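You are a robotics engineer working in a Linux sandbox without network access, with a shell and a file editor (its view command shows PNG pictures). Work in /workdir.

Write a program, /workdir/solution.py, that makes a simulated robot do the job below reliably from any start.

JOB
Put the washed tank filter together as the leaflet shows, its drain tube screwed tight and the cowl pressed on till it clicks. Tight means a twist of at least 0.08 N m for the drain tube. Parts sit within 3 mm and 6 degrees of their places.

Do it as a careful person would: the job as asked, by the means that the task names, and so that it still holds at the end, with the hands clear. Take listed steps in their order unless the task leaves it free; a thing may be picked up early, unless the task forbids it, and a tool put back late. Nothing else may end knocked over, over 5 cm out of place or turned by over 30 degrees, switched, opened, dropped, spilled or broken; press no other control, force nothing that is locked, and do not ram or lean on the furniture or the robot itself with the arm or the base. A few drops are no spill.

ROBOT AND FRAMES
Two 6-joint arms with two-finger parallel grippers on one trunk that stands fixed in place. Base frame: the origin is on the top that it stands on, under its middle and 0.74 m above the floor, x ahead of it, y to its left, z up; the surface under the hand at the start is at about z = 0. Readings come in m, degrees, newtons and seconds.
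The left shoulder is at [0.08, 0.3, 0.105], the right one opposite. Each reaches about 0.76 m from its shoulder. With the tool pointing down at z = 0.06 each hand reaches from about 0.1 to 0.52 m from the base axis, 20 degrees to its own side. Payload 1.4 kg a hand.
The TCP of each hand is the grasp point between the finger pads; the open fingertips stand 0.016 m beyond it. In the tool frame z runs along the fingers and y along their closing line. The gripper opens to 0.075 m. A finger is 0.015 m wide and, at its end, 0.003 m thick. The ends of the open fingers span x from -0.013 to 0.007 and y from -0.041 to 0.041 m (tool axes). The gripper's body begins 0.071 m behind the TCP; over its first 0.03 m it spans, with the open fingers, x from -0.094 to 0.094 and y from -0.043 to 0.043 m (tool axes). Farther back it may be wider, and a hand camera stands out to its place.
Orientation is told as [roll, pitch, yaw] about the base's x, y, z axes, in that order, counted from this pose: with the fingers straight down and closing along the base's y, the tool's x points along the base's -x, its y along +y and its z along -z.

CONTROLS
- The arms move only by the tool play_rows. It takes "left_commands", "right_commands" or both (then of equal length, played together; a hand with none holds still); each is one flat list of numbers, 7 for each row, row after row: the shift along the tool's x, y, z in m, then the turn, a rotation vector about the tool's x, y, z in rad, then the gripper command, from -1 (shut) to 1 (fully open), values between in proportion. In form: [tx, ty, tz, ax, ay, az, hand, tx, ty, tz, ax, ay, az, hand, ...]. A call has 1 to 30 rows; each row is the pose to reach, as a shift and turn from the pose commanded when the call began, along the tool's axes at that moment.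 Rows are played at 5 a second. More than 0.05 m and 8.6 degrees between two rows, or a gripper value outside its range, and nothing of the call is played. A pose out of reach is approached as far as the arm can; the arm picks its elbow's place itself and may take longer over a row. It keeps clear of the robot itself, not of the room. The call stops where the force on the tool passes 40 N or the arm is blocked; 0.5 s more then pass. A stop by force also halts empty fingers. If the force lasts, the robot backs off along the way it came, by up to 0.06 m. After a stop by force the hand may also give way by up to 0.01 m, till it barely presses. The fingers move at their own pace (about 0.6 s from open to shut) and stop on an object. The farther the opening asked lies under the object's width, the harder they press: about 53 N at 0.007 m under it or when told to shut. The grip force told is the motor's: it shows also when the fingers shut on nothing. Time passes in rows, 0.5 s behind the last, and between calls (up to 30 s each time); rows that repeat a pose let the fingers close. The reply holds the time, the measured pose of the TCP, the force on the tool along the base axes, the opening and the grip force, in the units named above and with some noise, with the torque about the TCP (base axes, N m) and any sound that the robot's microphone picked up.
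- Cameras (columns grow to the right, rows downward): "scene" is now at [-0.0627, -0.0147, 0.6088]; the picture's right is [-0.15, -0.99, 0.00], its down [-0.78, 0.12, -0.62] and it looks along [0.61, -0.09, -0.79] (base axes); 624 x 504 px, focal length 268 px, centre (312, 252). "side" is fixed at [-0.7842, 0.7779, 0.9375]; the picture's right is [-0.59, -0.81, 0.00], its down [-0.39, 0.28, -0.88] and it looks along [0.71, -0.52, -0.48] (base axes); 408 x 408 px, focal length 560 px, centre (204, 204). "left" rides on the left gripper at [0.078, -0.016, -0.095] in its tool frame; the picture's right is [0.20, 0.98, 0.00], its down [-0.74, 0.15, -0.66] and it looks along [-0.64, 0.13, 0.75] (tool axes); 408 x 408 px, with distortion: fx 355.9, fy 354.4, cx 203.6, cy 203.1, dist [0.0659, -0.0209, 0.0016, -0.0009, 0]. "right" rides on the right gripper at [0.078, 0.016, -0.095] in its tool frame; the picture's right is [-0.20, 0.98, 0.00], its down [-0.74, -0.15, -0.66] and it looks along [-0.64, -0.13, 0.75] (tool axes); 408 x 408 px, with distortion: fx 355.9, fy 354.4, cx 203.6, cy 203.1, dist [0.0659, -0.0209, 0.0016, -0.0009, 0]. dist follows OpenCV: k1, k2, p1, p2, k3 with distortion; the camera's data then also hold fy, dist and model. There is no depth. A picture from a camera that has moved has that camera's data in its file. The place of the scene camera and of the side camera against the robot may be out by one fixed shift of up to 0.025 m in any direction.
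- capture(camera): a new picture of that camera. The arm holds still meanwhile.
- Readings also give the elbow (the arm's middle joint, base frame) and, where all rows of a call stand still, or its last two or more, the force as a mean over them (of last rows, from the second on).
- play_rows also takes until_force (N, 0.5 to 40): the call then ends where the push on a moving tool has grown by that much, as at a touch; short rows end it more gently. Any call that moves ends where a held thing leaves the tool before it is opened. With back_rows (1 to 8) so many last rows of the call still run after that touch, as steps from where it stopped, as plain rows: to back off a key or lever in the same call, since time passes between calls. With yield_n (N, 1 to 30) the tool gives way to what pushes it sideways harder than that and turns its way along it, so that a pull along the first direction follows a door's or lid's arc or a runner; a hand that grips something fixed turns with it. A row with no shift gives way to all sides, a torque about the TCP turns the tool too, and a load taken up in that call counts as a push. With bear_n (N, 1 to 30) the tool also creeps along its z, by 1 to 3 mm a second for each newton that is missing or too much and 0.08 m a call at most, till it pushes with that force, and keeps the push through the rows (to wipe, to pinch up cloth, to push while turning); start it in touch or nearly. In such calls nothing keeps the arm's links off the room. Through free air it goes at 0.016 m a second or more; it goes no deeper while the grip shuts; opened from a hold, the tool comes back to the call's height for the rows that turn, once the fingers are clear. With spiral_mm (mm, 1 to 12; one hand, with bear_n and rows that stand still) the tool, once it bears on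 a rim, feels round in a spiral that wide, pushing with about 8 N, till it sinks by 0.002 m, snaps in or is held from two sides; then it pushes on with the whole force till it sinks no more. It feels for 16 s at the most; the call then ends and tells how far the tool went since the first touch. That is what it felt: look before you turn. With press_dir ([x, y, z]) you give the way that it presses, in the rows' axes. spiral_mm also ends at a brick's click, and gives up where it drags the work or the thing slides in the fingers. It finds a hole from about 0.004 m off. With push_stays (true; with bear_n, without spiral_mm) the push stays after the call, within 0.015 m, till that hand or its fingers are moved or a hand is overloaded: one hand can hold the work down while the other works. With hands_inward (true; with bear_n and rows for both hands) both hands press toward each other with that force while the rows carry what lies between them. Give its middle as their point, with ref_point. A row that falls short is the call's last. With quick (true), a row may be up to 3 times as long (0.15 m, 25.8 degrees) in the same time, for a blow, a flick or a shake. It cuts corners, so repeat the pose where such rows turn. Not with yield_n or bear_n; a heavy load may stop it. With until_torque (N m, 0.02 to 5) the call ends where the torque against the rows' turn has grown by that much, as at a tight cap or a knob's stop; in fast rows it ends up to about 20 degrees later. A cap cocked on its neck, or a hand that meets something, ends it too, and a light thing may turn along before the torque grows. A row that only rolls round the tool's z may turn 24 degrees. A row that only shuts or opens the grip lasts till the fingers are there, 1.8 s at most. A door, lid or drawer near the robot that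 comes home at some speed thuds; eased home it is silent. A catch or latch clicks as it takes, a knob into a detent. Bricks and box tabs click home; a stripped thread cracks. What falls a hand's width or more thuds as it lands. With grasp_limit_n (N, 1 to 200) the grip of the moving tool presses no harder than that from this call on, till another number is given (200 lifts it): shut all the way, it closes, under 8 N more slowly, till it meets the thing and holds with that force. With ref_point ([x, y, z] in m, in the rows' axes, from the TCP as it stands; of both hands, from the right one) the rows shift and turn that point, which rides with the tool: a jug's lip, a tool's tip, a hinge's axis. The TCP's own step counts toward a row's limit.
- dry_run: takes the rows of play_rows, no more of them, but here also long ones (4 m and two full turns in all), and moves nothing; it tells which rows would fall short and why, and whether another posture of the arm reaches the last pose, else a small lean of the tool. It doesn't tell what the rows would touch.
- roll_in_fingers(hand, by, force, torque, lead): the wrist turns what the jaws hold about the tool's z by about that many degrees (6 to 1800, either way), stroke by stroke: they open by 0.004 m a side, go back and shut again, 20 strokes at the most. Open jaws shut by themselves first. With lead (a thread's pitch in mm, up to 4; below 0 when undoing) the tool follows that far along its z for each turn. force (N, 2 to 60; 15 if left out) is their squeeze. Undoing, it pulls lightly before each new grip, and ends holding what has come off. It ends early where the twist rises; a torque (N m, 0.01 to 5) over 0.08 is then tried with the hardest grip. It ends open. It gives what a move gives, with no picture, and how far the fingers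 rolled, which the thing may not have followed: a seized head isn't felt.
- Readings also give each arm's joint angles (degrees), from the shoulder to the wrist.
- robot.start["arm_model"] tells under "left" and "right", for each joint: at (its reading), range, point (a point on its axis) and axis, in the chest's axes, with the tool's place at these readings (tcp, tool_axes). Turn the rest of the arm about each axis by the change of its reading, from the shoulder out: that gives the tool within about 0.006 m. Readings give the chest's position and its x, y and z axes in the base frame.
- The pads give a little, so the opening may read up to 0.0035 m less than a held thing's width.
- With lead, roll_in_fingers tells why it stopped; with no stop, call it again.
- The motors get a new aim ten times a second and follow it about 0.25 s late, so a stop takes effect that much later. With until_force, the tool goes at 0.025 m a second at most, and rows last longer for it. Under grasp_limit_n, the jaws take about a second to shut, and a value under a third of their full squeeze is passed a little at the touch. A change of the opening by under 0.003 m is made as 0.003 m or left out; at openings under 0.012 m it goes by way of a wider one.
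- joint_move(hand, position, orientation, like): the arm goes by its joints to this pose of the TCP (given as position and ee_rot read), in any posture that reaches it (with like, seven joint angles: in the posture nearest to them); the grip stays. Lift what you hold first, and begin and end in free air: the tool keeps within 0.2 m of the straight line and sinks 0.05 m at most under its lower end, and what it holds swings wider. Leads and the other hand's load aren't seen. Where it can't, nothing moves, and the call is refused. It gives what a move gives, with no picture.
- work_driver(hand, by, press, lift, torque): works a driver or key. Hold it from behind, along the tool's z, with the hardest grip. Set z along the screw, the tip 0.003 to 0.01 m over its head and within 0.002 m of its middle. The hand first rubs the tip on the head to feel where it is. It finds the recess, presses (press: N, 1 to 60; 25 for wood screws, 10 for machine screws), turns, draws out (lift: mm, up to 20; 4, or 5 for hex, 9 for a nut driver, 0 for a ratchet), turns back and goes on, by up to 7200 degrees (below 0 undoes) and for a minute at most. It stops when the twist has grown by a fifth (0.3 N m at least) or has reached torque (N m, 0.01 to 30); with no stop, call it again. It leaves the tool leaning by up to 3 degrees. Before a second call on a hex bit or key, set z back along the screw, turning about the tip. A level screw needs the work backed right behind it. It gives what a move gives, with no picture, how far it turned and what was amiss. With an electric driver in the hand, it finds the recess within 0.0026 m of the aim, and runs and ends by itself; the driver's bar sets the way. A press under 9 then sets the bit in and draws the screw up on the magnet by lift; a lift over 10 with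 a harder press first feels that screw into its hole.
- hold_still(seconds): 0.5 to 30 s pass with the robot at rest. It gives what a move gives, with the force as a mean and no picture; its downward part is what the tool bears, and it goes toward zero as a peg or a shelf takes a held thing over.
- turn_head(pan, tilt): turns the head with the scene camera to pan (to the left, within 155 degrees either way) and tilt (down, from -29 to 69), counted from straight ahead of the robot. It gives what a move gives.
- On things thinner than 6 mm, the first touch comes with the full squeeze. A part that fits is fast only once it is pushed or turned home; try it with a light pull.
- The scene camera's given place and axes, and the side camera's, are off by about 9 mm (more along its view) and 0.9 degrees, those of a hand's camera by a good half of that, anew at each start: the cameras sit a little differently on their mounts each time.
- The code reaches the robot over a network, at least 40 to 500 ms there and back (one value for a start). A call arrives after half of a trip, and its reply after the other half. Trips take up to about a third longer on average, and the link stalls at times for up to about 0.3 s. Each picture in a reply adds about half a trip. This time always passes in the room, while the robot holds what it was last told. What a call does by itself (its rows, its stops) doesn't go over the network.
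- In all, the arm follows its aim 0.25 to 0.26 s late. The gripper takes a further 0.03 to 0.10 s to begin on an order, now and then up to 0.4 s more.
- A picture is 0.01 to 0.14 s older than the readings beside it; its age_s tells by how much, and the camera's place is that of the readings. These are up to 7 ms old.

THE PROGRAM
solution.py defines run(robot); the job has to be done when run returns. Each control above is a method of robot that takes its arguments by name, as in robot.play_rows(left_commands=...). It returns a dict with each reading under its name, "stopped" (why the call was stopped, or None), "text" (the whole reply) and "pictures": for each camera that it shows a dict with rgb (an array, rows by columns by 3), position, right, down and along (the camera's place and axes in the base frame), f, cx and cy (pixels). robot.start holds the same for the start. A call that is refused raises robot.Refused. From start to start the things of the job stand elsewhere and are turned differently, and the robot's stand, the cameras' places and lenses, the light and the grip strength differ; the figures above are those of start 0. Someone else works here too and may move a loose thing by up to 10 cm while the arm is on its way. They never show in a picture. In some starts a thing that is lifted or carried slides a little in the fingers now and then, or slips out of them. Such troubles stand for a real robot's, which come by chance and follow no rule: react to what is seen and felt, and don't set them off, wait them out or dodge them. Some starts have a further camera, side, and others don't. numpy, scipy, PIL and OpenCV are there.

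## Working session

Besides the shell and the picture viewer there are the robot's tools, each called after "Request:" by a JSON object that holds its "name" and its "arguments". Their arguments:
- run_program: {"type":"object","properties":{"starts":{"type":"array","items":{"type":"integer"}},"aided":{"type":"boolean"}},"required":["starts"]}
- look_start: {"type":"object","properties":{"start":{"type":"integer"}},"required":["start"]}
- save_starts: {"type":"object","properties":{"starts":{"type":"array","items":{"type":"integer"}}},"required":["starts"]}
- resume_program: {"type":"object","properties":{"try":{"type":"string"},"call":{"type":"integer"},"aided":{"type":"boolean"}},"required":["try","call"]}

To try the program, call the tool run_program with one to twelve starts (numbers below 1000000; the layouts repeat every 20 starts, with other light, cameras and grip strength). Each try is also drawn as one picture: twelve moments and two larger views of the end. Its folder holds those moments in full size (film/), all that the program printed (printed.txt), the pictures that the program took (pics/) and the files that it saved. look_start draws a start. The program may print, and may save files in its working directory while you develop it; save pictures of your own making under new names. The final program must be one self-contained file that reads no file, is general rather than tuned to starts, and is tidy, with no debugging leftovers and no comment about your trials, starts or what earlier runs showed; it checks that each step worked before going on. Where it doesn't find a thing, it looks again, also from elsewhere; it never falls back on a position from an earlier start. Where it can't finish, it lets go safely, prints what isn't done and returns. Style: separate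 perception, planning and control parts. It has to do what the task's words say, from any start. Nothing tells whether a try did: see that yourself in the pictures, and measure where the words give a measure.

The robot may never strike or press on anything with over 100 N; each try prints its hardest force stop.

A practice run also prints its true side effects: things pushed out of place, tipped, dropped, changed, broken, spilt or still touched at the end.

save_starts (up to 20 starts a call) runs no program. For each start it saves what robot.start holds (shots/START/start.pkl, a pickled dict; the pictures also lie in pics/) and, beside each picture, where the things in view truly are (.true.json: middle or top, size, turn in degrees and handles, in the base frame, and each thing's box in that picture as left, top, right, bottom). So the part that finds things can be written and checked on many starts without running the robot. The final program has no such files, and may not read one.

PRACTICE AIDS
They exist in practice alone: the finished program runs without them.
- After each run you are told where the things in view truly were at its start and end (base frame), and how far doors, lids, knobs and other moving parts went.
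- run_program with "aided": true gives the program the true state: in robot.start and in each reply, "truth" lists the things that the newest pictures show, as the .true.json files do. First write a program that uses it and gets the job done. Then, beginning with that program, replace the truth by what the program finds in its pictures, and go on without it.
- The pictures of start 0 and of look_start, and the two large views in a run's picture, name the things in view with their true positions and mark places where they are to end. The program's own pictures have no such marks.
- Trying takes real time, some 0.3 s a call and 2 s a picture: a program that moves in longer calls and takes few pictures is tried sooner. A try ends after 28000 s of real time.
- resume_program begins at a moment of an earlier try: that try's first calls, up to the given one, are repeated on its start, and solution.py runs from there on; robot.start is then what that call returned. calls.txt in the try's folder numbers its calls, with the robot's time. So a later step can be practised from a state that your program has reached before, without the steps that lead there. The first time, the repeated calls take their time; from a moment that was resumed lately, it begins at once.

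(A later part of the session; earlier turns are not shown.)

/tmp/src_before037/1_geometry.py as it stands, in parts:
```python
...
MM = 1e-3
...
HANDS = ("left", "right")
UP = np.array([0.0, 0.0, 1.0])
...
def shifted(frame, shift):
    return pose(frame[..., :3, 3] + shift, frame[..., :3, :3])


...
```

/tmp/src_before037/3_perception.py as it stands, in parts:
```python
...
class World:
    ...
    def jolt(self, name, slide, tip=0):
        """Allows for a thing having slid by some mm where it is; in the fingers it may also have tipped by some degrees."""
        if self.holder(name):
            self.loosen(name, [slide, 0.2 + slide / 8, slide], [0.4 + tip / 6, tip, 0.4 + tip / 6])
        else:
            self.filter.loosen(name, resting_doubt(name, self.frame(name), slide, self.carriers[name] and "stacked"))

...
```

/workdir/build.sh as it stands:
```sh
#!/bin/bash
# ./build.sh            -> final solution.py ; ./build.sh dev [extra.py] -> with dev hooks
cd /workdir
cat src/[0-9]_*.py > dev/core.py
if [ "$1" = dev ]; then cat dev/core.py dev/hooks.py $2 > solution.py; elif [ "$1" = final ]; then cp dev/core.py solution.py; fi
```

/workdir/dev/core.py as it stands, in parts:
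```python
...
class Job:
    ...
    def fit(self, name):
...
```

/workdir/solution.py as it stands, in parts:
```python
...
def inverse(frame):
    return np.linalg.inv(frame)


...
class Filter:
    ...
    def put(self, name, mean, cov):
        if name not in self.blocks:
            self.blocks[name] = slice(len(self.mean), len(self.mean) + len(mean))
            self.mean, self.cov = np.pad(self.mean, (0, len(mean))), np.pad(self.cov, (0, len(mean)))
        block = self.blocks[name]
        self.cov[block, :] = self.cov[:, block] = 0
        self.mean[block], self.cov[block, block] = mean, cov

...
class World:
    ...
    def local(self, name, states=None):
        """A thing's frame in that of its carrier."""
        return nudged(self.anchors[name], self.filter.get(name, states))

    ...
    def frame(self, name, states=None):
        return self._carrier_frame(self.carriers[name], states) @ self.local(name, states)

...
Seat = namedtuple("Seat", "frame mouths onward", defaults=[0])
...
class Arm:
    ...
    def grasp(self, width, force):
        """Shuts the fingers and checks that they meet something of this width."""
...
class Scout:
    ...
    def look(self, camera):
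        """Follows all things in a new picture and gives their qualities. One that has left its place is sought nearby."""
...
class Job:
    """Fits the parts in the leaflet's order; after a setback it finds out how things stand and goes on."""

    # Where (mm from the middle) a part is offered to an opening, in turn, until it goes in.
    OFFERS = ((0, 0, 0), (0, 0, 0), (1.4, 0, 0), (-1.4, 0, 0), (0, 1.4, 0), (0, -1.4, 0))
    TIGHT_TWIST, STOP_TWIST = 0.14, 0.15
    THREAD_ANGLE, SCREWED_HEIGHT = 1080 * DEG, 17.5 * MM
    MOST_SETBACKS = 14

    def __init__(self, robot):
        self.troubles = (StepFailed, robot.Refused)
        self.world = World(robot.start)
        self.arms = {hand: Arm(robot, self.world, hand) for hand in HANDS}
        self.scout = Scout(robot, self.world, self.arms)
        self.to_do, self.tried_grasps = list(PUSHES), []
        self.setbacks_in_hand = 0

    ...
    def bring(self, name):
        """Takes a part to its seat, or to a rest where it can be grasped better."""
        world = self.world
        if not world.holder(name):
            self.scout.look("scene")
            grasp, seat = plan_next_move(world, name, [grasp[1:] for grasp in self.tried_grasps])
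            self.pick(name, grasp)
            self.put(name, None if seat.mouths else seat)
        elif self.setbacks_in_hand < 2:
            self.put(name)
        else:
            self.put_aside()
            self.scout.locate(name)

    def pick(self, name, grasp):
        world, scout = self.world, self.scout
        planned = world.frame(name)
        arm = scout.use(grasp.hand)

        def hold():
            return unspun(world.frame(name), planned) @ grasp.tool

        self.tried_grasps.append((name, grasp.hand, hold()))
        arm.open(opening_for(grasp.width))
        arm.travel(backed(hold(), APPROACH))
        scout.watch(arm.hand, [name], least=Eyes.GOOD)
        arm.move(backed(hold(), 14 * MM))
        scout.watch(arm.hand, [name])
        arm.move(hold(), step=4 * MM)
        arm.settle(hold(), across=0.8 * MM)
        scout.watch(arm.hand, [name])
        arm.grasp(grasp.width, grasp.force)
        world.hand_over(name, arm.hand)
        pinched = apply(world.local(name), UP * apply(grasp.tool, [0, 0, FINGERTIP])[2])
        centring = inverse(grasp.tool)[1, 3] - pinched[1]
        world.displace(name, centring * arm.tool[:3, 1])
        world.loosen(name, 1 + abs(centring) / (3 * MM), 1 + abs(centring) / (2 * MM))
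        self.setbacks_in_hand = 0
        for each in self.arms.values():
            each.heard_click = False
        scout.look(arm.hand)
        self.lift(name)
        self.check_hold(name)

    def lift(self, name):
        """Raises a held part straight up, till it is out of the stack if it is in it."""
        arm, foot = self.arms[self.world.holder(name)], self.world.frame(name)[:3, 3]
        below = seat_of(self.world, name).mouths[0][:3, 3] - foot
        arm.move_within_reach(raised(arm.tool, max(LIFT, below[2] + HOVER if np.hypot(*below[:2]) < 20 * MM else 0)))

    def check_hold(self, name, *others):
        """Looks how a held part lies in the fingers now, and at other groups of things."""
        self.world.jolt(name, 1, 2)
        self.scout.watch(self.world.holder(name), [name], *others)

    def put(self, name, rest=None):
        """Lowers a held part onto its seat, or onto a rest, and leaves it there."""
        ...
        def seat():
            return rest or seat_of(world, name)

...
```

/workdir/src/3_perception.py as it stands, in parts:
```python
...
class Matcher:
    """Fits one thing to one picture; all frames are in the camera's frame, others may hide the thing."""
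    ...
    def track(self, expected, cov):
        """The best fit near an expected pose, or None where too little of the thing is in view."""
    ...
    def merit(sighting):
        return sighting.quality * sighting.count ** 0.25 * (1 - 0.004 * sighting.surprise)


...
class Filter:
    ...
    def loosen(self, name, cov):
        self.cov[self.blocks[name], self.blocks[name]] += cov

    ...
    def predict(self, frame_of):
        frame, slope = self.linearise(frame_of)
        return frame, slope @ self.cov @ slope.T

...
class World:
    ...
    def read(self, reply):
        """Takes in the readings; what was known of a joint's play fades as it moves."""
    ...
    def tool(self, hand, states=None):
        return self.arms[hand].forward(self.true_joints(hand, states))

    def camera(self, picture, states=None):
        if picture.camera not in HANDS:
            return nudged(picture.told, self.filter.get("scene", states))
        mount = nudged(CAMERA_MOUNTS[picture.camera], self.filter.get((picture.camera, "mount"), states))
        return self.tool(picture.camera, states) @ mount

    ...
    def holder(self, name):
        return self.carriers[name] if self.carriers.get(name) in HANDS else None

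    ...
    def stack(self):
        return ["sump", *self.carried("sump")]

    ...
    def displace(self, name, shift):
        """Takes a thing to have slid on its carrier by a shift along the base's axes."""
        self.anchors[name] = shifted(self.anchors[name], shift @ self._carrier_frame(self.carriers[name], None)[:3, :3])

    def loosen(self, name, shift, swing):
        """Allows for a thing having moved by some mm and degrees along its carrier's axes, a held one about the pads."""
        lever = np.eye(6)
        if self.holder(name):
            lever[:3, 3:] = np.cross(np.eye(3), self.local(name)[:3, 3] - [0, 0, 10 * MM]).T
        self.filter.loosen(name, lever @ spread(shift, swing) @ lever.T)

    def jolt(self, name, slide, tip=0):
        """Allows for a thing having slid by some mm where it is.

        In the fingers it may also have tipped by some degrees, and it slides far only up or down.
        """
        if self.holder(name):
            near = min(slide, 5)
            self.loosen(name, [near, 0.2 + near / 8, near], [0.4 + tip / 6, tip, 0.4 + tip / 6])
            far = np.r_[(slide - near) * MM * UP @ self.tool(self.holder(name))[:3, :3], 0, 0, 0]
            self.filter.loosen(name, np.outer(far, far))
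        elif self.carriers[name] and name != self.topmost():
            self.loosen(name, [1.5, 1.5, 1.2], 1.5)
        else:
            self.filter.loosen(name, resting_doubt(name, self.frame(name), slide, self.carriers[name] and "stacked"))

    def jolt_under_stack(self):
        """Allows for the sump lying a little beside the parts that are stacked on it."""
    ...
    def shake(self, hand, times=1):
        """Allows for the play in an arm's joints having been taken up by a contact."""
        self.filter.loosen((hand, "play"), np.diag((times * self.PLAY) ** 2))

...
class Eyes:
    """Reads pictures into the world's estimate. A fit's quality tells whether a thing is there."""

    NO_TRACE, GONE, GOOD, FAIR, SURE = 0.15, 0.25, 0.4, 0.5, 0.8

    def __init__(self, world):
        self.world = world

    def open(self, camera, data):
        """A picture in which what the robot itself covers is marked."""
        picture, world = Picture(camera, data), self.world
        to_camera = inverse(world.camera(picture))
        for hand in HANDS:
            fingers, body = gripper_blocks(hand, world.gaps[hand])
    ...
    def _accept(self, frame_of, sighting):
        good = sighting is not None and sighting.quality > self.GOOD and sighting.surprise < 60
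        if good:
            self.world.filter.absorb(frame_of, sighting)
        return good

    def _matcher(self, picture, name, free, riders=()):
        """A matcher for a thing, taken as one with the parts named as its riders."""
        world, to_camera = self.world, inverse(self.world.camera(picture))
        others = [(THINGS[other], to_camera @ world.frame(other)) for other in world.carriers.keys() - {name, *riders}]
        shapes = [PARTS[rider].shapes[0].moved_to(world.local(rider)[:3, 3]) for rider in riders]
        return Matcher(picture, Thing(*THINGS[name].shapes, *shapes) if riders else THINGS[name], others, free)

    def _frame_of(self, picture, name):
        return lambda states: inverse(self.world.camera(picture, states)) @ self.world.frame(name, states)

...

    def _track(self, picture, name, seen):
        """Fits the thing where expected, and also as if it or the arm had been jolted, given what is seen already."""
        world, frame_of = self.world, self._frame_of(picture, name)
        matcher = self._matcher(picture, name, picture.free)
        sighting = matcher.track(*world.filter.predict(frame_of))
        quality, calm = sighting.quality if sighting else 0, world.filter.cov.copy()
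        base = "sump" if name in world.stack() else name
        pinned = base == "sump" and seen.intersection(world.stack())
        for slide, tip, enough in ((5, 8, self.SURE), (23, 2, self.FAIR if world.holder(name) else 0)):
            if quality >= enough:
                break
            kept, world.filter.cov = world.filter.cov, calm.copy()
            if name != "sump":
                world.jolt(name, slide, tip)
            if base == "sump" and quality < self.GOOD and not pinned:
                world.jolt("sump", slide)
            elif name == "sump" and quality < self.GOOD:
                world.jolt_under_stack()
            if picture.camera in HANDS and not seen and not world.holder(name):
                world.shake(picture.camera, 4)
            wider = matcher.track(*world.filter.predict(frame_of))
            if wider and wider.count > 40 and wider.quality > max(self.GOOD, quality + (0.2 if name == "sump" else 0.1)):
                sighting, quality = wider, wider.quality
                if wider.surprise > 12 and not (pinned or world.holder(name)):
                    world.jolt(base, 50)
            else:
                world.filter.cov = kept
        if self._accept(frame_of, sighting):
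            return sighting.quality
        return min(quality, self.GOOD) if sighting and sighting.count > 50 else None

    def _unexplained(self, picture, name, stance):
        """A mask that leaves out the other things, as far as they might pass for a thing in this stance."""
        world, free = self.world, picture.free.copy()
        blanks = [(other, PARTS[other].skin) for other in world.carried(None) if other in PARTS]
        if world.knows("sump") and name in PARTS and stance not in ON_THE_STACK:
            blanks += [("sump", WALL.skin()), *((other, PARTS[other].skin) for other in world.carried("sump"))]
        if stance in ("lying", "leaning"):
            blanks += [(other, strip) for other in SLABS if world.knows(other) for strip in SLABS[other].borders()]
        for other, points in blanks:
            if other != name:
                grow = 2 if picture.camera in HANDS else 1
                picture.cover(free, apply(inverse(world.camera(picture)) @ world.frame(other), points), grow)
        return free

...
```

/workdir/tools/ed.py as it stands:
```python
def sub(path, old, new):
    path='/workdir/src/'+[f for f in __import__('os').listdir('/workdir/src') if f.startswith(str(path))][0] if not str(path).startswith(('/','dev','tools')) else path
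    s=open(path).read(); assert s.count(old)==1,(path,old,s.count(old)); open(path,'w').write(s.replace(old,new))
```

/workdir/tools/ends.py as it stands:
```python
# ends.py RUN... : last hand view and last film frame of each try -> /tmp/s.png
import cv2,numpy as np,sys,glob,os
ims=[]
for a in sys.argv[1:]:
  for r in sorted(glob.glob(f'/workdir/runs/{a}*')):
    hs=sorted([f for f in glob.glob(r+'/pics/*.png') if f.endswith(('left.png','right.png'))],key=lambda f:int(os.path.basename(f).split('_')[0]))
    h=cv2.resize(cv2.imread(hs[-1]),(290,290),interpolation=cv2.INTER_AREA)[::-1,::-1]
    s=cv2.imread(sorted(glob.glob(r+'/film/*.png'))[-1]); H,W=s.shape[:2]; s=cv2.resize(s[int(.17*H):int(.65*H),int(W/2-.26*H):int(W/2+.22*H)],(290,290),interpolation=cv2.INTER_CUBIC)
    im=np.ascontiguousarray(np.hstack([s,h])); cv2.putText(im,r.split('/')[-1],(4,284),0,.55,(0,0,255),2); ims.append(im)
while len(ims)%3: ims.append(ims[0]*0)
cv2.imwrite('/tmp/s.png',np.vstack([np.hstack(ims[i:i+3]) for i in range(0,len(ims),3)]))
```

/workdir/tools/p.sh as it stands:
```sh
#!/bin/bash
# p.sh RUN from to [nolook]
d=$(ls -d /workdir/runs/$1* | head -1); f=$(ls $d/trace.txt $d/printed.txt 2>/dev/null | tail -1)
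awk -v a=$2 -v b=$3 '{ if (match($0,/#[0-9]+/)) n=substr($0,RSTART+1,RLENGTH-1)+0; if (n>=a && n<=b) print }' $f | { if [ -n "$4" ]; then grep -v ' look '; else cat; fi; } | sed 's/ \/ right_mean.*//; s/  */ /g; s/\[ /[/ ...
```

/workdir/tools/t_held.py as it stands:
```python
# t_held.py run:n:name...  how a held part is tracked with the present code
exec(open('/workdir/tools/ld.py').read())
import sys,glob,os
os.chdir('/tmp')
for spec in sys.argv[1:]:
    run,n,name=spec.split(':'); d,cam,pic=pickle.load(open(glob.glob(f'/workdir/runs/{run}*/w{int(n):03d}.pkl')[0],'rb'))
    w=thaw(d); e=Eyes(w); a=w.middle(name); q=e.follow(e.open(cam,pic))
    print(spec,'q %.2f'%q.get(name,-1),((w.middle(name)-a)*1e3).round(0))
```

```bash
cd /workdir && python3 - <<'EOF'
exec(open('/workdir/tools/ed.py').read())
sub(3,'''        """Allows for a thing having slid by some mm where it is.

        In the fingers it may also have tipped by some degrees, and it slides far only up or down.
        """
        if self.holder(name):
            near = min(slide, 5)
            self.loosen(name, [near, 0.2 + near / 8, near], [0.4 + tip / 6, tip, 0.4 + tip / 6])
            far = np.r_[(slide - near) * MM * UP @ self.tool(self.holder(name))[:3, :3], 0, 0, 0]
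            self.filter.loosen(name, np.outer(far, far))
''','''        """Allows for a thing having slid by some mm where it is; in the fingers it may also have tipped by some degrees."""
        if self.holder(name):
            self.loosen(name, [slide, 0.2 + slide / 8, slide], [0.4 + tip / 6, tip, 0.4 + tip / 6])
''')
s=open('src/3_perception.py').read()
a=s.index('    def _track(self, picture, name, seen):'); b=s.index('    def _unexplained(')
new='''    def _track(self, picture, name, seen):
        """Fits the thing where expected, and also as if it or the arm had been jolted, given what is seen already."""
        world, frame_of = self.world, self._frame_of(picture, name)
        matcher, held = self._matcher(picture, name, picture.free), world.holder(name)
        sighting = matcher.track(*world.filter.predict(frame_of))
        quality, calm = sighting.quality if sighting else 0, world.filter.cov.copy()
        base = "sump" if name in world.stack() else name
        pinned = base == "sump" and seen.intersection(world.stack())
        if quality < self.SURE:
            if name != "sump":
                world.jolt(name, 5, 8)
            if base == "sump" and quality < self.GOOD and not pinned:
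                world.jolt("sump", 5)
            elif name == "sump" and quality < self.GOOD:
                world.jolt_under_stack()
            if picture.camera in HANDS and not seen and not held:
                world.shake(picture.camera, 4)
            slid, wider = self._track_wider(matcher, frame_of, self.SLIDES if held and quality < self.FAIR else [0])
            if wider and wider.quality > max(self.GOOD, quality + (0.2 if name == "sump" else 0.1)):
                sighting, quality = wider, wider.quality
                world.displace(name, -slid * MM * UP)
                if wider.surprise > 12 and not (pinned or held):
                    world.jolt(base, 50)
            else:
                world.filter.cov = calm
        if self._accept(frame_of, sighting):
            return sighting.quality
        return min(quality, self.GOOD) if sighting and sighting.count > 50 else None

    def _track_wider(self, matcher, frame_of, slides):
        """Which of some downward slides (mm) of a thing fits best, and that fit."""
        expected, cov = self.world.filter.predict(frame_of)
        down = -UP @ self.world.camera(matcher.picture)[:3, :3]
        fits = [(slid, matcher.track(shifted(expected, slid * MM * down), cov)) for slid in slides]
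        fits = [(slid, fit) for slid, fit in fits if fit and fit.count > 40]
        return max(fits, key=lambda pair: Matcher.merit(pair[1]), default=(0, None))

'''
open('src/3_perception.py','w').write(s[:a]+new+s[b:])
sub(3,'''    NO_TRACE, GONE, GOOD, FAIR, SURE = 0.15, 0.25, 0.4, 0.5, 0.8
''','''    NO_TRACE, GONE, GOOD, FAIR, SURE = 0.15, 0.25, 0.4, 0.5, 0.8
    SLIDES = (0, -12, 12, 24, 36)
''')
EOF
grep -n "def shifted" -A6 src/1_geometry.py; ./build.sh >/dev/null; time python3 tools/t_held.py $(cat /tmp/cases.txt) > /tmp/held_after.txt 2>&1; paste /tmp/held_before.txt <(cut -d' ' -f2- /tmp/held_after.txt)
```

```text
95:def shifted(frame, shift):
96-    return pose(frame[..., :3, 3] + shift, frame[..., :3, :3])
97-
98-
99-def raised(frame, height):
100-    return shifted(frame, UP * height)
101-
025_start45:81:mesh q 0.74 [-2.  2. -9.]	q 0.73 [-2.  2. -9.]
025_start56:90:mesh q 0.66 [ 0. -0. -5.]	q 0.67 [ 1. -1. -6.]
026_start61:24:seal q 0.55 [-6.  0. -7.]	q 0.55 [-6.  0. -7.]
026_start61:152:tube q 0.10 [ 0.  0. -0.]	q 0.10 [ 0.  0. -0.]
026_start61:154:tube q 0.16 [-1.  0. -0.]	q 0.16 [-1.  0. -0.]
026_start61:176:tube q 0.44 [ -2. -23. -13.]	q 0.00 [0. 0. 0.]
026_start61:184:tube q 0.25 [0. 0. 0.]	q 0.25 [0. 0. 0.]
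028_start65:137:mesh q 0.67 [ 0.  2. -8.]	q 0.67 [ 0.  2. -8.]
028_start68:100:mesh q 0.75 [ -1.  -0. -11.]	q 0.74 [ -1.  -0. -11.]
028_start69:77:mesh q 0.39 [0. 0. 0.]	q 0.62 [  0.   1. -30.]
028_start69:83:mesh q 0.48 [ -3.   1. -10.]	q 0.58 [ -1.  -1. -29.]
028_start69:91:mesh q 0.55 [ -3.   2. -17.]	q 0.69 [ -6.   4. -18.]
028_start73:86:mesh q 0.44 [-0. -5. 12.]	q 0.63 [ -3.   3. -35.]
028_start73:91:mesh q 0.52 [ 7. -5.  5.]	q 0.52 [ 7. -5.  5.]
028_start73:102:mesh q 0.58 [ 1. -2.  2.]	q 0.58 [ 1. -2.  2.]
028_start74:76:mesh q 0.25 [-0. -1.  0.]	q 0.52 [ -1.   1. -34.]
028_start74:83:mesh q 0.36 [0. 0. 1.]	q 0.52 [ -2.   2. -31.]
028_start74:85:mesh q 0.63 [ -5.   2. -15.]	q 0.62 [ -4.   2. -16.]
028_start81:82:mesh q 0.62 [ -2.   0. -14.]	q 0.67 [ -1.   0. -14.]
031_start68:181:mesh q 0.54 [-2. -1. -8.]	q 0.54 [-2. -1. -8.]
035_start79:399:cowl q 0.69 [-0. -1. -8.]	q 0.69 [-0. -1. -8.]
035_start79:436:cowl q 0.71 [ 0. -1. -7.]	q 0.71 [ 0. -1. -7.]
036_start104:114:mesh q 0.25 [-0. -0.  1.]	q 0.64 [ -6.   2. -37.]
036_start104:121:mesh q 0.63 [ -5.   5. -33.]	q 0.69 [ -5.   5. -35.]
036_start104:123:mesh q 0.59 [ 2. -0. -1.]	q 0.59 [ 2. -0. -1.]
real	0m21.780s
user	0m23.847s
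sys	0m1.124s
```

```bash
cd /workdir && python3 - <<'EOF'
exec(open('/workdir/tools/ed.py').read())
sub(6,'''            self.pick(name, grasp)
            self.put(name, None if seat.mouths else seat)
''','''            origin = self.pick(name, grasp)
            slid = abs(inverse(world.local(name))[2, 3] - grasp.tool[2, 3]) > self.LONGEST_SLIDE
            self.put(name, origin if slid else None if seat.mouths else seat)
''')
sub(6,'''        """Takes a part to its seat, or to a rest where it can be grasped better."""
''','''        """Takes a part to its seat, or to a rest where it can be grasped better, or back if it hangs by its end."""
''')
sub(6,'''    def pick(self, name, grasp):
        world, scout = self.world, self.scout
''','''    def pick(self, name, grasp):
        """Grasps and lifts a part. Gives the rest that it came from."""
        world, scout = self.world, self.scout
''')
sub(6,'''        scout.look(arm.hand)
        self.lift(name)
        self.check_hold(name)
''','''        scout.look(arm.hand)
        origin = Seat(world.frame(name), [])
        self.lift(name)
        self.check_hold(name)
        return origin
''')
sub(6,'''    MOST_SETBACKS = 14
''','''    LONGEST_SLIDE = 22 * MM
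    MOST_SETBACKS = 14
''')
EOF
./build.sh dev && python3 -c "import ast;ast.parse(open('solution.py').read())" && echo ok
```

```text
ok
```

Request:
{"name": "run_program", "arguments": {"starts": [104,112,113,114,115,116,117,118,119,121,127,124]}}

```text
start 104: the program ran to its end; ended at 550 s after 304 calls; force stops 0; side effects: none; picture: runs/037_start104/film.png
truly, at the start (base frame, m): 
truly, at the end (base frame, m): 
#76 Setback: the mesh is not where it was
#267 == #267 nip -> 0.23
#304 The tank filter is together.
#304 == end #304 looks 95  690s
basket [0.1, 0.1, 51.6] cowl [1.3, -0.2, 140.2] mesh [-2.0, 0.2, 22.1] tube [-0.3, 0.2, 13.8]

start 112: the program ran to its end; ended at 643 s after 333 calls; force stops 0; side effects: none; picture: runs/037_start112/film.png
truly, at the start (base frame, m): 
truly, at the end (base frame, m): 
#298 == #298 nip -> 0.16999999999999998
#333 The tank filter is together.
#333 == end #333 looks 98  777s
basket [-1.0, 0.9, 52.2] cowl [1.6, -0.1, 140.4] mesh [-1.2, 4.0, 20.9] tube [-0.1, 0.3, 14.6]

start 113: the program ran to its end; ended at 543 s after 316 calls; force stops 0; side effects: none; picture: runs/037_start113/film.png
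truly, at the start (base frame, m): 
truly, at the end (base frame, m): 
#77 Setback: the mesh is not where it was
#282 == #282 nip -> 0.22
#316 The tank filter is together.
#316 == end #316 looks 96  686s
basket [-0.6, -0.4, 53.3] cowl [1.2, 0.2, 142.0] mesh [-0.8, -0.0, 23.0] tube [-1.5, 0.6, 17.9]

start 114: the program ran to its end; ended at 486 s after 301 calls; force stops 0; side effects: none; picture: runs/037_start114/film.png
truly, at the start (base frame, m): 
truly, at the end (base frame, m): 
#12 Setback: the seal is not where it was
#264 == #264 nip -> 0.26
#301 The tank filter is together.
#301 == end #301 looks 93  606s
basket [-0.4, 0.4, 52.8] cowl [0.9, 0.4, 141.0] mesh [-1.7, 0.5, 23.9] tube [-0.9, 0.4, 15.1]

start 115: the program ran to its end; ended at 512 s after 306 calls; force stops 0; side effects: none; picture: runs/037_start115/film.png
truly, at the start (base frame, m): 
truly, at the end (base frame, m): 
#78 Setback: the mesh is not where it was
#272 == #272 nip -> 0.25
#306 The tank filter is together.
#306 == end #306 looks 95  656s
basket [-2.3, -1.5, 52.3] cowl [-0.3, -1.7, 140.8] mesh [0.5, -0.3, 21.5] tube [-1.8, -1.1, 15.2]

start 116: the program ran to its end; ended at 1110 s after 673 calls; force stops 0; side effects: none; picture: runs/037_start116/film.png
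truly, at the start (base frame, m): 
truly, at the end (base frame, m): 
#253 Setback: the tube doesn't go into its opening
#300 Setback: the tube doesn't go home
#338 Setback: something holds the right hand back
#354 Setback: something holds the right hand back
#393 Setback: something holds the right hand back
#409 Setback: something holds the right hand back
#453 Setback: the tube is not where it was
#526 Setback: the tube doesn't go home
#639 == #639 nip -> 0.17
#673 The tank filter is together.
#673 == end #673 looks 201  1455s
basket [0.6, -0.6, 52.1] cowl [1.2, 0.2, 140.6] mesh [-1.1, -0.5, 22.6] tube [-0.0, 0.1, 14.4]

start 117: the program ran to its end; ended at 497 s after 292 calls; force stops 0; side effects: none; picture: runs/037_start117/film.png
truly, at the start (base frame, m): 
truly, at the end (base frame, m): 
#258 == #258 nip -> 0.3
#292 The tank filter is together.
#292 == end #292 looks 88  622s
basket [0.1, 0.3, 51.9] cowl [0.8, -0.2, 140.5] mesh [-0.4, 1.0, 23.2] tube [-1.5, 0.4, 16.5]

start 118: the program ran to its end; ended at 486 s after 287 calls; force stops 0; side effects: none; picture: runs/037_start118/film.png
truly, at the start (base frame, m): 
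truly, at the end (base frame, m): 
#252 == #252 nip -> 0.35
#287 The tank filter is together.
#287 == end #287 looks 90  671s
basket [-0.4, -0.6, 52.0] cowl [1.4, -0.4, 140.7] mesh [0.5, -1.1, 22.2] tube [1.7, -1.1, 16.1]

start 119: the program ran to its end; ended at 817 s after 442 calls; force stops 0; side effects: none; picture: runs/037_start119/film.png
truly, at the start (base frame, m): 
truly, at the end (base frame, m): 
#203 Setback: something holds the right hand back
#219 Setback: something holds the right hand back
#279 Setback: something holds the right hand back
#404 == #404 nip -> 0.37
#442 The tank filter is together.
#442 == end #442 looks 127  970s
basket [0.4, 1.1, 51.5] cowl [2.3, 0.1, 139.7] mesh [-0.7, 0.5, 22.4] tube [-0.4, 0.5, 14.1]

start 121: the program ran to its end; ended at 540 s after 330 calls; force stops 0; side effects: none; picture: runs/037_start121/film.png
truly, at the start (base frame, m): 
truly, at the end (base frame, m): 
#107 Setback: the basket is not where it was
#290 == #290 nip -> 0.22000000000000003
#330 The tank filter is together.
#330 == end #330 looks 100  706s
basket [0.5, 0.7, 50.9] cowl [2.0, 3.4, 139.7] mesh [0.4, 0.6, 22.0] tube [0.1, 1.3, 13.8]

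start 127: the program ran to its end; ended at 583 s after 365 calls; force stops 0; side effects: none; picture: runs/037_start127/film.png
truly, at the start (base frame, m): 
truly, at the end (base frame, m): 
#211 Setback: the tube doesn't go home
#328 == #328 nip -> 0.21000000000000002
#365 The tank filter is together.
#365 == end #365 looks 102  764s
basket [-1.1, -0.9, 51.9] cowl [1.2, -0.4, 140.2] mesh [-1.4, -0.8, 23.5] tube [-0.5, 0.2, 14.4]

start 124: the program ran to its end; ended at 558 s after 311 calls; force stops 0; side effects: none; picture: runs/037_start124/film.png
truly, at the start (base frame, m): 
truly, at the end (base frame, m): 
#277 == #277 nip -> 0.30000000000000004
#311 The tank filter is together.
#311 == end #311 looks 98  702s
basket [-0.4, 0.3, 51.5] cowl [2.0, -0.4, 139.9] mesh [0.5, 0.2, 22.2] tube [-1.5, 0.3, 16.0]
```

```bash
cd /workdir && python3 tools/ends.py 037; W=200 tools/p.sh 037_start116 195 356 | grep -v "mesh on sump\|basket on sump\|look scene" | cut -c1-200 | head -170
```

```text
 #195 right settle(8) at [312.43 122.8 140.67] miss [-0.19 0.41 0.16 0.18 -0.07 0.1] F [-0.8, -0.6, -0.2] Tz 0.07 gap 28.5 30.6
 #196 look right corr [-0.32 -0.06 0.2]: basket q0.88 n140 s1 | tube q0.80 n96 s0 | mesh q0.81 n62 s1
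 tube on sump [-0.35 0.73 30.88] axis [-0.08 -0.19] in hand [108.99 -0.15 17.48] axis [-1. 0. -0.07]
 #199 right settle(3) at [312.33 122.93 140.4] miss [-0.3 0.53 -0.11 -0.02 0.02 0.12] F [0.1, 0.3, -0.4] Tz 0.0 gap 28.5 30.3
 #200 right move(1) at [313.59 123.83 137.72] miss [0.97 1.43 7.2 1.19 -0.67 -0.02] F [-0.2, 2.0, -0.4] Tz -0.01 gap 28.5 30.9
 #201 look right corr [-1.29 -0.19 0.13]: basket!(0.61) q0.87 n121 s1 | tube q0.76 n89 s0 | mesh q0.90 n72 s1
 tube on sump [1.47 3.26 28.13] axis [-0.93 -1.02] in hand [108.98 -0.05 17.41] axis [-1. 0. -0.07]
 #202 right move(1) at [312.99 123.36 140.82] miss [-1.03 0.99 -2.18 -0.09 0.22 0.29] F [1.1, 1.7, -2.4] Tz 0.04 gap 28.5 30.6
 #203 look right corr [-0.15 0.06 -0.8]: basket q0.76 n146 s7 | tube q0.77 n95 s0 | mesh q0.83 n66 s3
 tube on sump [-0.05 0.64 29.97] axis [0.12 0.24] in hand [108.98 -0.05 17.41] axis [-1. 0. -0.07]
 #205 right settle(2) at [314.11 122.46 140.12] miss [0.07 0.09 -0.37 -0.07 0.02 0.08] F [-0.7, -0.2, 0.0] Tz 0.01 gap 28.5 30.5
 #206 look right corr [-0.58 0.14 -0.57]: basket!(0.19) q0.82 n148 s2 | tube q0.78 n94 s0 | mesh!(0.65) q0.82 n67 s1
 tube on sump [0.59 0.26 29.52] axis [-0.3 0.48] in hand [108.99 -0.06 17.38] axis [-1. 0. -0.07]
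 #210 right settle(4) at [315.13 121.25 140.63] miss [0.19 -0.2 0.13 0. 0.02 0.03] F [-0.1, 0.6, -1.8] Tz 0.03 gap 28.5 30.6
 #211 right move(1) at [315.25 121.74 136.84] miss [0.31 0.28 6.34 1.11 -0.41 -0.09] F [-1.1, 0.2, -0.6] Tz 0.01 gap 28.5 30.6
 #212 look right corr [-0.78 0.06 -0.24]: basket!(0.48) q0.87 n142 s3 | tube q0.77 n86 s0 | mesh!(0.71) q0.87 n76 s3
 tube on sump [2.15 2.23 26.85] axis [-0.63 -0.95] in hand [108.96 -0.02 17.4] axis [-1. 0. -0.07]
 #213 right move(1) at [313.66 120.55 141.16] miss [1.5 -0.85 -1.81 -0.08 -0.01 -0.28] F [-0.6, -2.5, 1.5] Tz -0.01 gap 28.5 30.4
 #214 look right corr [0.32 0.67 0.43]: basket!(0.57) q0.84 n147 s4 | tube q0.80 n98 s0
 tube on sump [0.37 0.02 31.61] axis [0.09 -0.08] in hand [108.98 -0.08 17.35] axis [-1. 0. -0.07]
 #218 right settle(4) at [312.16 121.41 140.94] miss [0.06 0.08 0.46 0.06 -0.19 -0.14] F [-1.1, -0.6, -1.1] Tz -0.01 gap 28.5 30.5
 #219 look right corr [0.92 -0.4 0.79]: basket!(0.42) q0.80 n138 s2 | tube q0.79 n99 s0
 tube on sump [0.01 0.17 31.8] axis [-0.14 -0.29] in hand [108.98 -0.07 17.39] axis [-1. 0. -0.07]
 #223 right settle(4) at [311.8 121.58 141.03] miss [-0.23 0.21 0.54 0.07 -0.07 -0.01] F [0.3, -0.3, -2.4] Tz 0.07 gap 28.5 30.5
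 #224 right move(1) at [313.03 122.11 137.63] miss [0.99 0.75 7.14 1.23 -0.64 0.06] F [-0.9, -2.4, -1.3] Tz 0.08 gap 28.5 30.4
 #225 look right corr [-0.76 1.61 -0.73]: basket q0.82 n149 s4 | tube q0.79 n89 s0
 tube on sump [1.21 3.3 27.18] axis [-0.44 -1.29] in hand [108.96 -0.13 17.37] axis [-1. 0. -0.07]
 #226 right move(1) at [312.53 122.81 140.47] miss [0.65 -1.52 -2.5 -0.1 0.11 -0.1] F [0.4, 2.5, -1.2] Tz -0.02 gap 28.5 30.2
 #227 look right corr [0.9 -2.23 -0.23]: basket q0.75 n147 s17 | tube q0.78 n96 s0
 tube on sump [-0.52 -0.13 30.23] axis [0.6 -0.3] in hand [108.98 -0.09 17.36] axis [-1. 0. -0.07]
 #231 right settle(4) at [313.12 122.2 140.23] miss [0.2 -0.42 -0.25 -0.1 -0.03 -0.03] F [-0.3, 1.7, -1.1] Tz 0.04 gap 28.5 30.8
 #232 look right corr [-0.03 0.28 -0.]: basket q0.81 n149 s4 | tube q0.78 n96 s0
 tube on sump [0.63 0.6 30.22] axis [-0.12 0.17] in hand [108.99 -0.06 17.35] axis [-1. 0. -0.07]
 #238 right settle(6) at [312.72 122.46 139.62] miss [0.01 -0.53 -0.88 -0.13 0.02 -0.19] F [-0.2, 0.1, 3.7] Tz 0.0 gap 28.5 30.2
 #239 right move(1) at [313.87 123.52 137.07] miss [1.17 0.53 6.57 1.06 -0.64 -0.21] F [-1.1, -1.5, -0.7] Tz -0.04 gap 28.5 30.4
 #240 look right corr [-0.27 -0.62 -0.14]: basket!(0.67) q0.85 n126 s1 | tube q0.75 n89 s0
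 tube on sump [2.18 3.34 27.19] axis [-0.63 -1.07] in hand [108.96 0.01 17.47] axis [-1. 0. -0.07]
 #241 right move(1) at [311.96 120.71 142.21] miss [-0.75 0.53 -0.77 -0.03 0.02 0.15] F [-0.3, -1.2, 0.0] Tz 0.0 gap 28.5 30.1
 #242 look right corr [0.24 0.79 -0.17]: basket!(0.56) q0.81 n148 s3 | tube q0.80 n99 s0
 tube on sump [-0.47 -0.18 32.03] axis [-0.02 0.06] in hand [108.98 0.01 17.45] axis [-1. 0. -0.07]
 #248 right settle(6) at [312.51 120.43 140.7] miss [-0.2 0.24 0.2 0.07 -0. 0.01] F [0.0, 1.0, -1.5] Tz 0.02 gap 28.5 31.2
 #249 look right corr [-0.39 0.53 -0.48]: basket!(0.47) q0.77 n155 s2 | tube q0.79 n96 s0
 tube on sump [-0.45 -0.78 30.22] axis [-0.06 0.08] in hand [108.98 0.02 17.43] axis [-1. 0. -0.07]
 #251 right settle(2) at [312.44 120.35 140.66] miss [-0.27 0.15 0.16 -0.05 -0.17 0.14] F [1.0, 2.0, -0.8] Tz 0.0 gap 28.5 30.8
 #252 right move(1) at [312.35 120.93 137.06] miss [-0.36 0.73 6.56 0.95 -0.26 0.08] F [-1.5, -0.6, 0.0] Tz -0.01 gap 28.5 30.5
 #253 look right corr [0.23 -0.63 0.26]: basket!(0.42) q0.82 n151 s3 | tube q0.77 n90 s0
 tube on sump [0.24 0.83 27.53] axis [-0.17 -1.1] in hand [108.96 0.03 17.47] axis [-1. 0. -0.07]
Setback: the tube doesn't go into its opening
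== #253 recover (479s)
 #254 right move(1) at [314.47 117.99 231.43] miss [1.9 -2.31 -3.55 -0.65 -0.12 -0.76] F [-0.3, -0.3, -6.3] Tz 0.04 gap 28.5 29.8
 #256 right travel(2) at [257.76 -341.58 189.08] miss [2.03 0.1 -0.92 0.44 -0.52 0.13] F [-2.5, -0.2, -4.1] Tz -0.05 gap 28.5 30.1
 #258 left travel(1) at [248.23 165.44 179.05] miss [-0.74 -0.35 -0.68 -0.23 -0.38 0.34] F [2.0, -2.5, 2.3] Tz 0.07 gap 73.7 0.0
 #259 look left corr [-0.95 0.1 -0.98]: basket q0.86 n192 s4 | board q0.88 n72 s1 | sump q0.41 n161 s1 | mesh q0.72 n56 s2 | cowl q0.90 n40 s0
 tube on sump [-153.7 -452.75 126.34] axis [0.85 -0.18 0.49] in hand [108.96 0.03 17.45] axis [-1. 0. -0.07]
== #259 fit tube (493s)
== #259 put tube (493s)
 #260 left travel(1) at [255.98 341.45 190.75] miss [0.25 -0.03 0.75 0.08 0.42 -0.55] F [-1.1, -0.8, -1.9] Tz 0.05 gap 73.7 0.1
 #262 right travel(2) at [316.72 119.01 233.43] miss [2.95 -0.28 -1.99 -0.47 0.25 -0.01] F [1.8, 4.9, -0.5] Tz -0.05 gap 28.5 30.0
 #264 look right corr [0. 0.01 0.]: tube q0.86 n140 s0
 tube on sump [-0.75 -1.97 123.32] axis [0.24 0.45] in hand [108.96 0.06 17.5] axis [-1. 0. -0.07]
== #264 enter tube (502s)
 #265 right move(1) at [314.39 119.42 169.63] miss [0.53 -0.02 -0.71 -0.11 -0.21 -0.1] F [-1.6, -0.3, -3.3] Tz -0.07 gap 28.5 30.9
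 #266 look right corr [-0. -0. -0.]: tube q0.87 n139 s0
 tube on sump [-2.42 -0.75 59.62] axis [-0.23 0.09] in hand [108.94 0.05 17.55] axis [-1. 0. -0.07]
 #271 right settle(5) at [314.25 119.17 167.9] miss [0.41 -0.27 0.07 0.07 -0.13 -0.2] F [0.3, 1.1, 2.7] Tz -0.01 gap 28.5 30.3
 #272 look right corr [-0. -0. -0.]: tube q0.87 n139 s0
 tube on sump [-2.7 -0.66 57.91] axis [-0.14 -0.09] in hand [108.93 0.04 17.59] axis [-1. 0. -0.07]
 #278 right settle(6) at [313.25 119.96 167.21] miss [-0.59 0.52 -0.62 -0.16 0.11 -0.03] F [-1.0, -1.9, -0.3] Tz -0.03 gap 28.5 30.6
 #279 right move(1) at [313.09 121.05 160.76] miss [-0.75 1.61 4.43 0.71 -0.37 0.37] F [0.4, -0.4, 0.3] Tz 0.03 gap 28.5 30.7
 #280 look right corr [0. 0. 0.]: tube q0.86 n139 s0
 tube on sump [-3.4 2.57 50.94] axis [-0.41 -0.75] in hand [108.89 0.01 17.73] axis [-1. 0. -0.07]
== #280 enter tube (522s)
 #281 right move(1) at [315.15 120.83 145.12] miss [-2.13 0.9 2.13 0.19 -0.01 0.71] F [3.0, 4.0, -3.8] Tz 0.04 gap 28.5 30.6
 #282 look right corr [-0.06 -1.46 -0.63]: basket q0.76 n132 s2 | tube q0.81 n107 s0 | mesh q0.49 n51 s3
 tube on sump [-2.57 -0.41 34.46] axis [0.16 -0.07] in hand [108.94 0.02 17.66] axis [-1. 0. -0.07]
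 #289 right settle(7) at [317.06 120.15 140.26] miss [-0.25 0.19 -0.27 0.04 0.14 -0.01] F [-1.0, 0.3, 0.1] Tz -0.03 gap 28.5 30.3
 #290 look right corr [-1.23 -0.15 -0.53]: basket!(0.63) q0.81 n146 s1 | tube q0.81 n98 s0
 tube on sump [-1.95 0. 29.66] axis [0.26 0.02] in hand [108.95 0.02 17.66] axis [-1. 0. -0.07]
 #291 right settle(1) at [317.15 119.92 139.95] miss [-0.16 -0.05 -0.59 -0.02 0.08 0.37] F [-0.9, 0.3, -1.0] Tz 0.02 gap 28.5 30.6
 #292 right move(1) at [318.14 121.72 136.83] miss [0.83 1.76 6.29 1.13 -0.59 0.18] F [-1.4, -0.4, -1.1] Tz -0.03 gap 28.5 30.8
 #293 look right corr [-0.02 -0.34 -1.72]: basket!(0.30) q0.88 n138 s10 | tube q0.78 n87 s0 | mesh q0.80 n78 s6
 tube on sump [1.29 0.74 25.37] axis [-1.74 -0.43] in hand [108.96 0.08 17.35] axis [-1. 0. -0.07]
 #294 right move(1) at [320.85 123.01 135.18] miss [0.67 1.5 4.66 0.73 -0.15 0.07] F [-1.2, -1.0, 3.6] Tz 0.05 gap 28.5 30.1
 pressed: tip [2.19 6.6 132.78] F [-0.17, -0.18, 4.87] [0.3, -1.6, 4.4] T [-0.08, 0.1, 0.06] lag [-0.08 1.43 1.08 4.1 0.11 -0.23]
 pressed: tip [3.13 7.32 135.15] F None [-1.9, -2.1, -2.7] T [0.06, -0.01, -0.01] lag [0.02 0.1 0.33 -0.25 -0.09 -0.01]
 #296 right press(2) at [320.1 123.31 136.08] miss [-0.07 1.8 5.56 1.03 -0.39 0.1] F [-1.9, -2.1, -2.7] Tz -0.01 gap 28.5 30.8
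 #297 look right corr [0.41 -0.56 -0.96]: basket!(0.53) q0.86 n135 s3 | tube q0.79 n83 s0 | mesh!(0.55) q0.82 n80 s5
 tube on sump [1.59 2.89 25.33] axis [-0.65 -0.9] in hand [108.94 0.05 17.35] axis [-1. 0. -0.06]
 pressed: tip [2.15 6.3 130.49] F [-0.54, -1.15, 8.23] [-0.9, -2.1, 8.0] T [-0.11, 0.05, 0.1] lag [-0.29 2.49 2.1 7.7 -0.12 -0.12]
 pressed: tip [3.1 6.32 134.09] F None [-1.9, -3.7, -2.4] T [0.08, -0.03, -0.01] lag [0.02 0.24 0.12 0.1 -0.2 0.08]
 #299 right press(2) at [320.08 122.44 134.93] miss [-0.15 0.84 4.41 1.19 -0.78 -0.15] F [-1.9, -3.7, -2.4] Tz -0.01 gap 28.5 30.7
 #300 look right corr [0.09 -0.01 0.23]: basket q0.87 n124 s1 | tube q0.78 n83 s0 | mesh q0.79 n80 s1
 tube on sump [1.48 2.95 25.45] axis [-0.64 -1.13] in hand [108.95 0.1 17.05] axis [-1. -0. -0.06]
Setback: the tube doesn't go home
== #300 recover (568s)
 #301 right move(1) at [320.72 120.84 236.45] miss [0.55 -1.6 1.94 0.19 -0.15 -0.39] F [0.1, 0.1, 0.1] Tz -0.01 gap 28.5 30.0
 #303 right travel(2) at [256.3 -341.23 188.87] miss [0.57 0.45 -1.13 0.61 -0.18 -0.4] F [-1.3, 0.6, -3.7] Tz -0.03 gap 28.5 29.8
 #305 left travel(1) at [271.2 157.66 190.16] miss [4.21 0.76 0.79 -0.06 -0.29 0.4] F [2.1, -0.3, 2.5] Tz 0.01 gap 73.7 0.1
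 #306 look left corr [0.56 0.69 0.23]: basket q0.85 n197 s12 | board q0.91 n56 s2 | sump q0.51 n154 s2 | mesh!(0.45) q0.72 n73 s7 | cowl q0.88 n25 s0
 tube on sump [-154.68 -451.62 126.84] axis [0.86 -0.19 0.48] in hand [108.95 0.12 17.07] axis [-1. -0. -0.06]
== #306 fit tube (582s)
 #307 left travel(1) at [254.93 340.06 189.6] miss [-0.8 -1.42 -0.4 -0.05 -0.01 -0.52] F [-0.6, -2.1, -3.8] Tz 0.01 gap 73.7 0.1
 #308 right travel(1) at [340.45 -260.57 49.11] miss [0.44 0.35 1.21 -0.09 -0.3 -0.46] F [-5.3, 0.0, -1.7] Tz -0.08 gap 28.5 29.6
 #309 right move(1) at [340.79 -260.51 28.01] miss [0.78 0.41 4.12 0.23 -0.19 -0.15] F [-0.4, 0.1, 0.4] Tz 0.0 gap 28.5 30.3
 #310 right open(1) at [340.75 -260.72 27.9] F [1.1, 0.0, 0.6] Tz -0.02 gap 45.5 0.1
 #311 right move(1) at [341.8 -266.88 82.58] miss [0.59 -1.31 -0.09 -0.07 -0.15 -0.11] F [-0.3, 1.1, 0.9] Tz 0.0 gap 45.5 0.0
== #311 locate tube (592s)
 #312 right travel(1) at [255.27 -342.28 191.86] miss [-0.45 -0.6 1.86 0.07 0.32 0.] F [3.1, 1.1, 3.7] Tz 0.0 gap 45.5 0.0
 #313 find tube up,ly,le,st,pe in scene span 0.50 -> q0.66 [234.22 -251.49 9.99] axis [1. 0. 0.04] (15.4s)
 #314 right travel(1) at [287.89 -251.59 92.7] miss [0.62 -0.4 -1.4 0.09 -0.24 -0.38] F [-0.8, -0.3, 0.0] Tz -0.08 gap 45.5 0.0
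 #315 look right corr [2.59 0.94 1.22]: tube q0.68 n176 s3
 #315 find tube up,ly,le,st,pe in right span 0.04 -> q0.63 [235.31 -252.1 10.46] axis [1. 0.01 0.03] (1.6s)
 #316 right travel(1) at [292.33 -261.57 94.82] miss [-0.61 1.17 1.17 -0.28 0.04 0.09] F [-0.6, -1.1, -0.6] Tz -0.02 gap 45.5 0.1
 #317 look right corr [-0.13 -0.59 0.36]: board q0.93 n74 s1 | tube q0.56 n164 s3
GRASP tube lying right cost 3.1 tilt 80 h 109 q [9. 24. 100. 63. 1. 9.] home 0.7s
 #319 right open(1) at [292.37 -262.11 95.1] F [1.0, 0.3, -0.5] Tz -0.04 gap 45.5 0.0
 #320 right travel(1) at [352.66 -248.79 79.63] miss [1.34 0.22 -0.19 -0.06 -0.1 0.18] F [2.0, -0.1, 1.6] Tz 0.04 gap 45.5 0.0
 #321 look right corr [0.71 0.55 1.25]: tube q0.61 n120 s1 | board q0.95 n18 s2
 #322 right move(1) at [343.49 -249.94 38.44] miss [-1.86 0.37 -1. 0.04 0.48 -0.31] F [-0.7, -0.5, -0.1] Tz 0.02 gap 45.5 0.0
 #323 look right corr [0.84 -0.02 0.27]: tube q0.65 n175 s1
 #324 right move(1) at [342.37 -250.46 25.9] miss [-1.16 0.26 0.39 0.17 0.17 0.12] F [-1.9, -0.2, -1.5] Tz -0.01 gap 45.5 0.1
 #327 right settle(3) at [344.42 -250.48 26.34] miss [0.89 0.24 0.84 0.04 -0.21 -0.01] F [1.1, -0.1, 0.3] Tz 0.04 gap 45.5 0.1
 #328 look right corr [-0.05 0.11 -0.03]: tube q0.65 n191 s0
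 #329 right grasp(1) at [344.18 -250.4 26.41] F [0.3, -0.6, 0.0] Tz 0.0 gap 28.8 32.0
 #330 look right corr [0.02 -0.01 -0.02]: tube q0.76 n133 s0
 tube on sump [-89.68 -381.92 10.92] axis [1. 0.01 0.04] in hand [109.17 -0.38 29.36] axis [-0.99 0. -0.17]
 #331 right move(1) at [345.93 -250.47 59.52] miss [1.73 -0.07 -1.88 0.08 -0.25 0.01] F [2.0, -0.4, 0.6] Tz -0.03 gap 28.8 31.7
 #332 look right corr [-0.04 -0.01 0.04]: tube q0.86 n131 s1
 tube on sump [-87.12 -382.14 41.07] axis [1. 0.01 0.06] in hand [108.05 -0.46 31.78] axis [-0.98 0. -0.19]
== #332 put tube (653s)
 #334 right travel(2) at [316.75 120.07 236.69] miss [2.43 -0.93 -0.56 -0.61 -0.25 -0.16] F [1.9, 2.5, 1.7] Tz -0.04 gap 28.5 32.2
 #336 look right corr [-0.01 -0.02 -0.02]: tube q0.81 n131 s15
 tube on sump [9.41 10.16 123.04] axis [-3.9 -5.01] in hand [106.52 -0.21 46.25] axis [-0.95 0. -0.3]
== #336 enter tube (661s)
 #337 right move(1) at [312.16 122.09 177.27] miss [-0.71 2.6 1.66 0.37 0.07 0.23] F [-1.3, -2.9, -3.6] Tz 0.0 gap 28.5 32.9
 #338 look right corr [-0. -0. 0.]: tube q0.78 n131 s0
 tube on sump [-2.93 3.32 61.69] axis [0. -0.47] in hand [106.32 -0.22 46.67] axis [-0.95 0. -0.3]
Setback: something holds the right hand back
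== #341 recover (671s)
 #342 right move(1) at [312.52 120.15 238.09] miss [-0.26 -0.48 -2.35 -0.29 0.15 0.02] F [1.2, 0.7, 1.2] Tz -0.01 gap 28.5 32.3
 #344 right travel(2) at [253.73 -341.48 186.44] miss [-2. 0.2 -3.56 -0.18 0.28 -0.09] F [-0.9, 1.1, -3.5] Tz 0.04 gap 28.5 32.1
 #346 left travel(1) at [249.91 166.95 180.17] miss [1.01 0.38 -1.31 0.15 0.02 0.3] F [1.0, -0.4, -0.6] Tz 0.02 gap 73.7 0.0
 #347 look left corr [-0.56 1.25 0.22]: basket q0.84 n192 s3 | board q0.82 n66 s9 | sump!(0.35) q0.62 n189 s4 | mesh!(0.44) q0.73 n83 s1 | cowl q0.91 n33 s2
 tube on sump [-139.52 -456.58 99.21] axis [0.72 -0.15 0.67] in hand [106.32 -0.22 46.67] axis [-0.95 0. -0.3]
== #347 fit tube (685s)
== #347 put tube (685s)
 #348 left travel(1) at [254.61 340.95 190.64] miss [-1.12 -0.53 0.64 -0.19 -0.07 -0.56] F [0.2, -0.9, 0.7] Tz 0.05 gap 73.7 0.0
 #350 right travel(2) at [312.73 119.35 240.14] miss [0.13 -0.33 -1.11 -0.3 -0.01 0.07] F [-1.7, -1.3, -0.7] Tz -0.04 gap 28.5 31.8
 #352 look right corr [-0. -0. 0.]: tube q0.82 n129 s0
 tube on sump [2.17 -1.05 124.5] axis [-0.16 0.12] in hand [105.99 -0.26 47.36] axis [-0.95 0. -0.31]
== #352 enter tube (695s)
 #353 right move(1) at [311.86 120.21 177.75] miss [0.19 1.2 1.58 0.17 -0.18 0.05] F [0.1, 3.0, -1.9] Tz -0.02 gap 28.5 32.1
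 #354 look right corr [-0. -0. 0.]: tube q0.77 n129 s0
 tube on sump [1.43 0.47 62.2] axis [-0.18 -0.18] in hand [105.92 -0.27 47.44] axis [-0.95 0. -0.31]
Setback: something holds the right hand back
```

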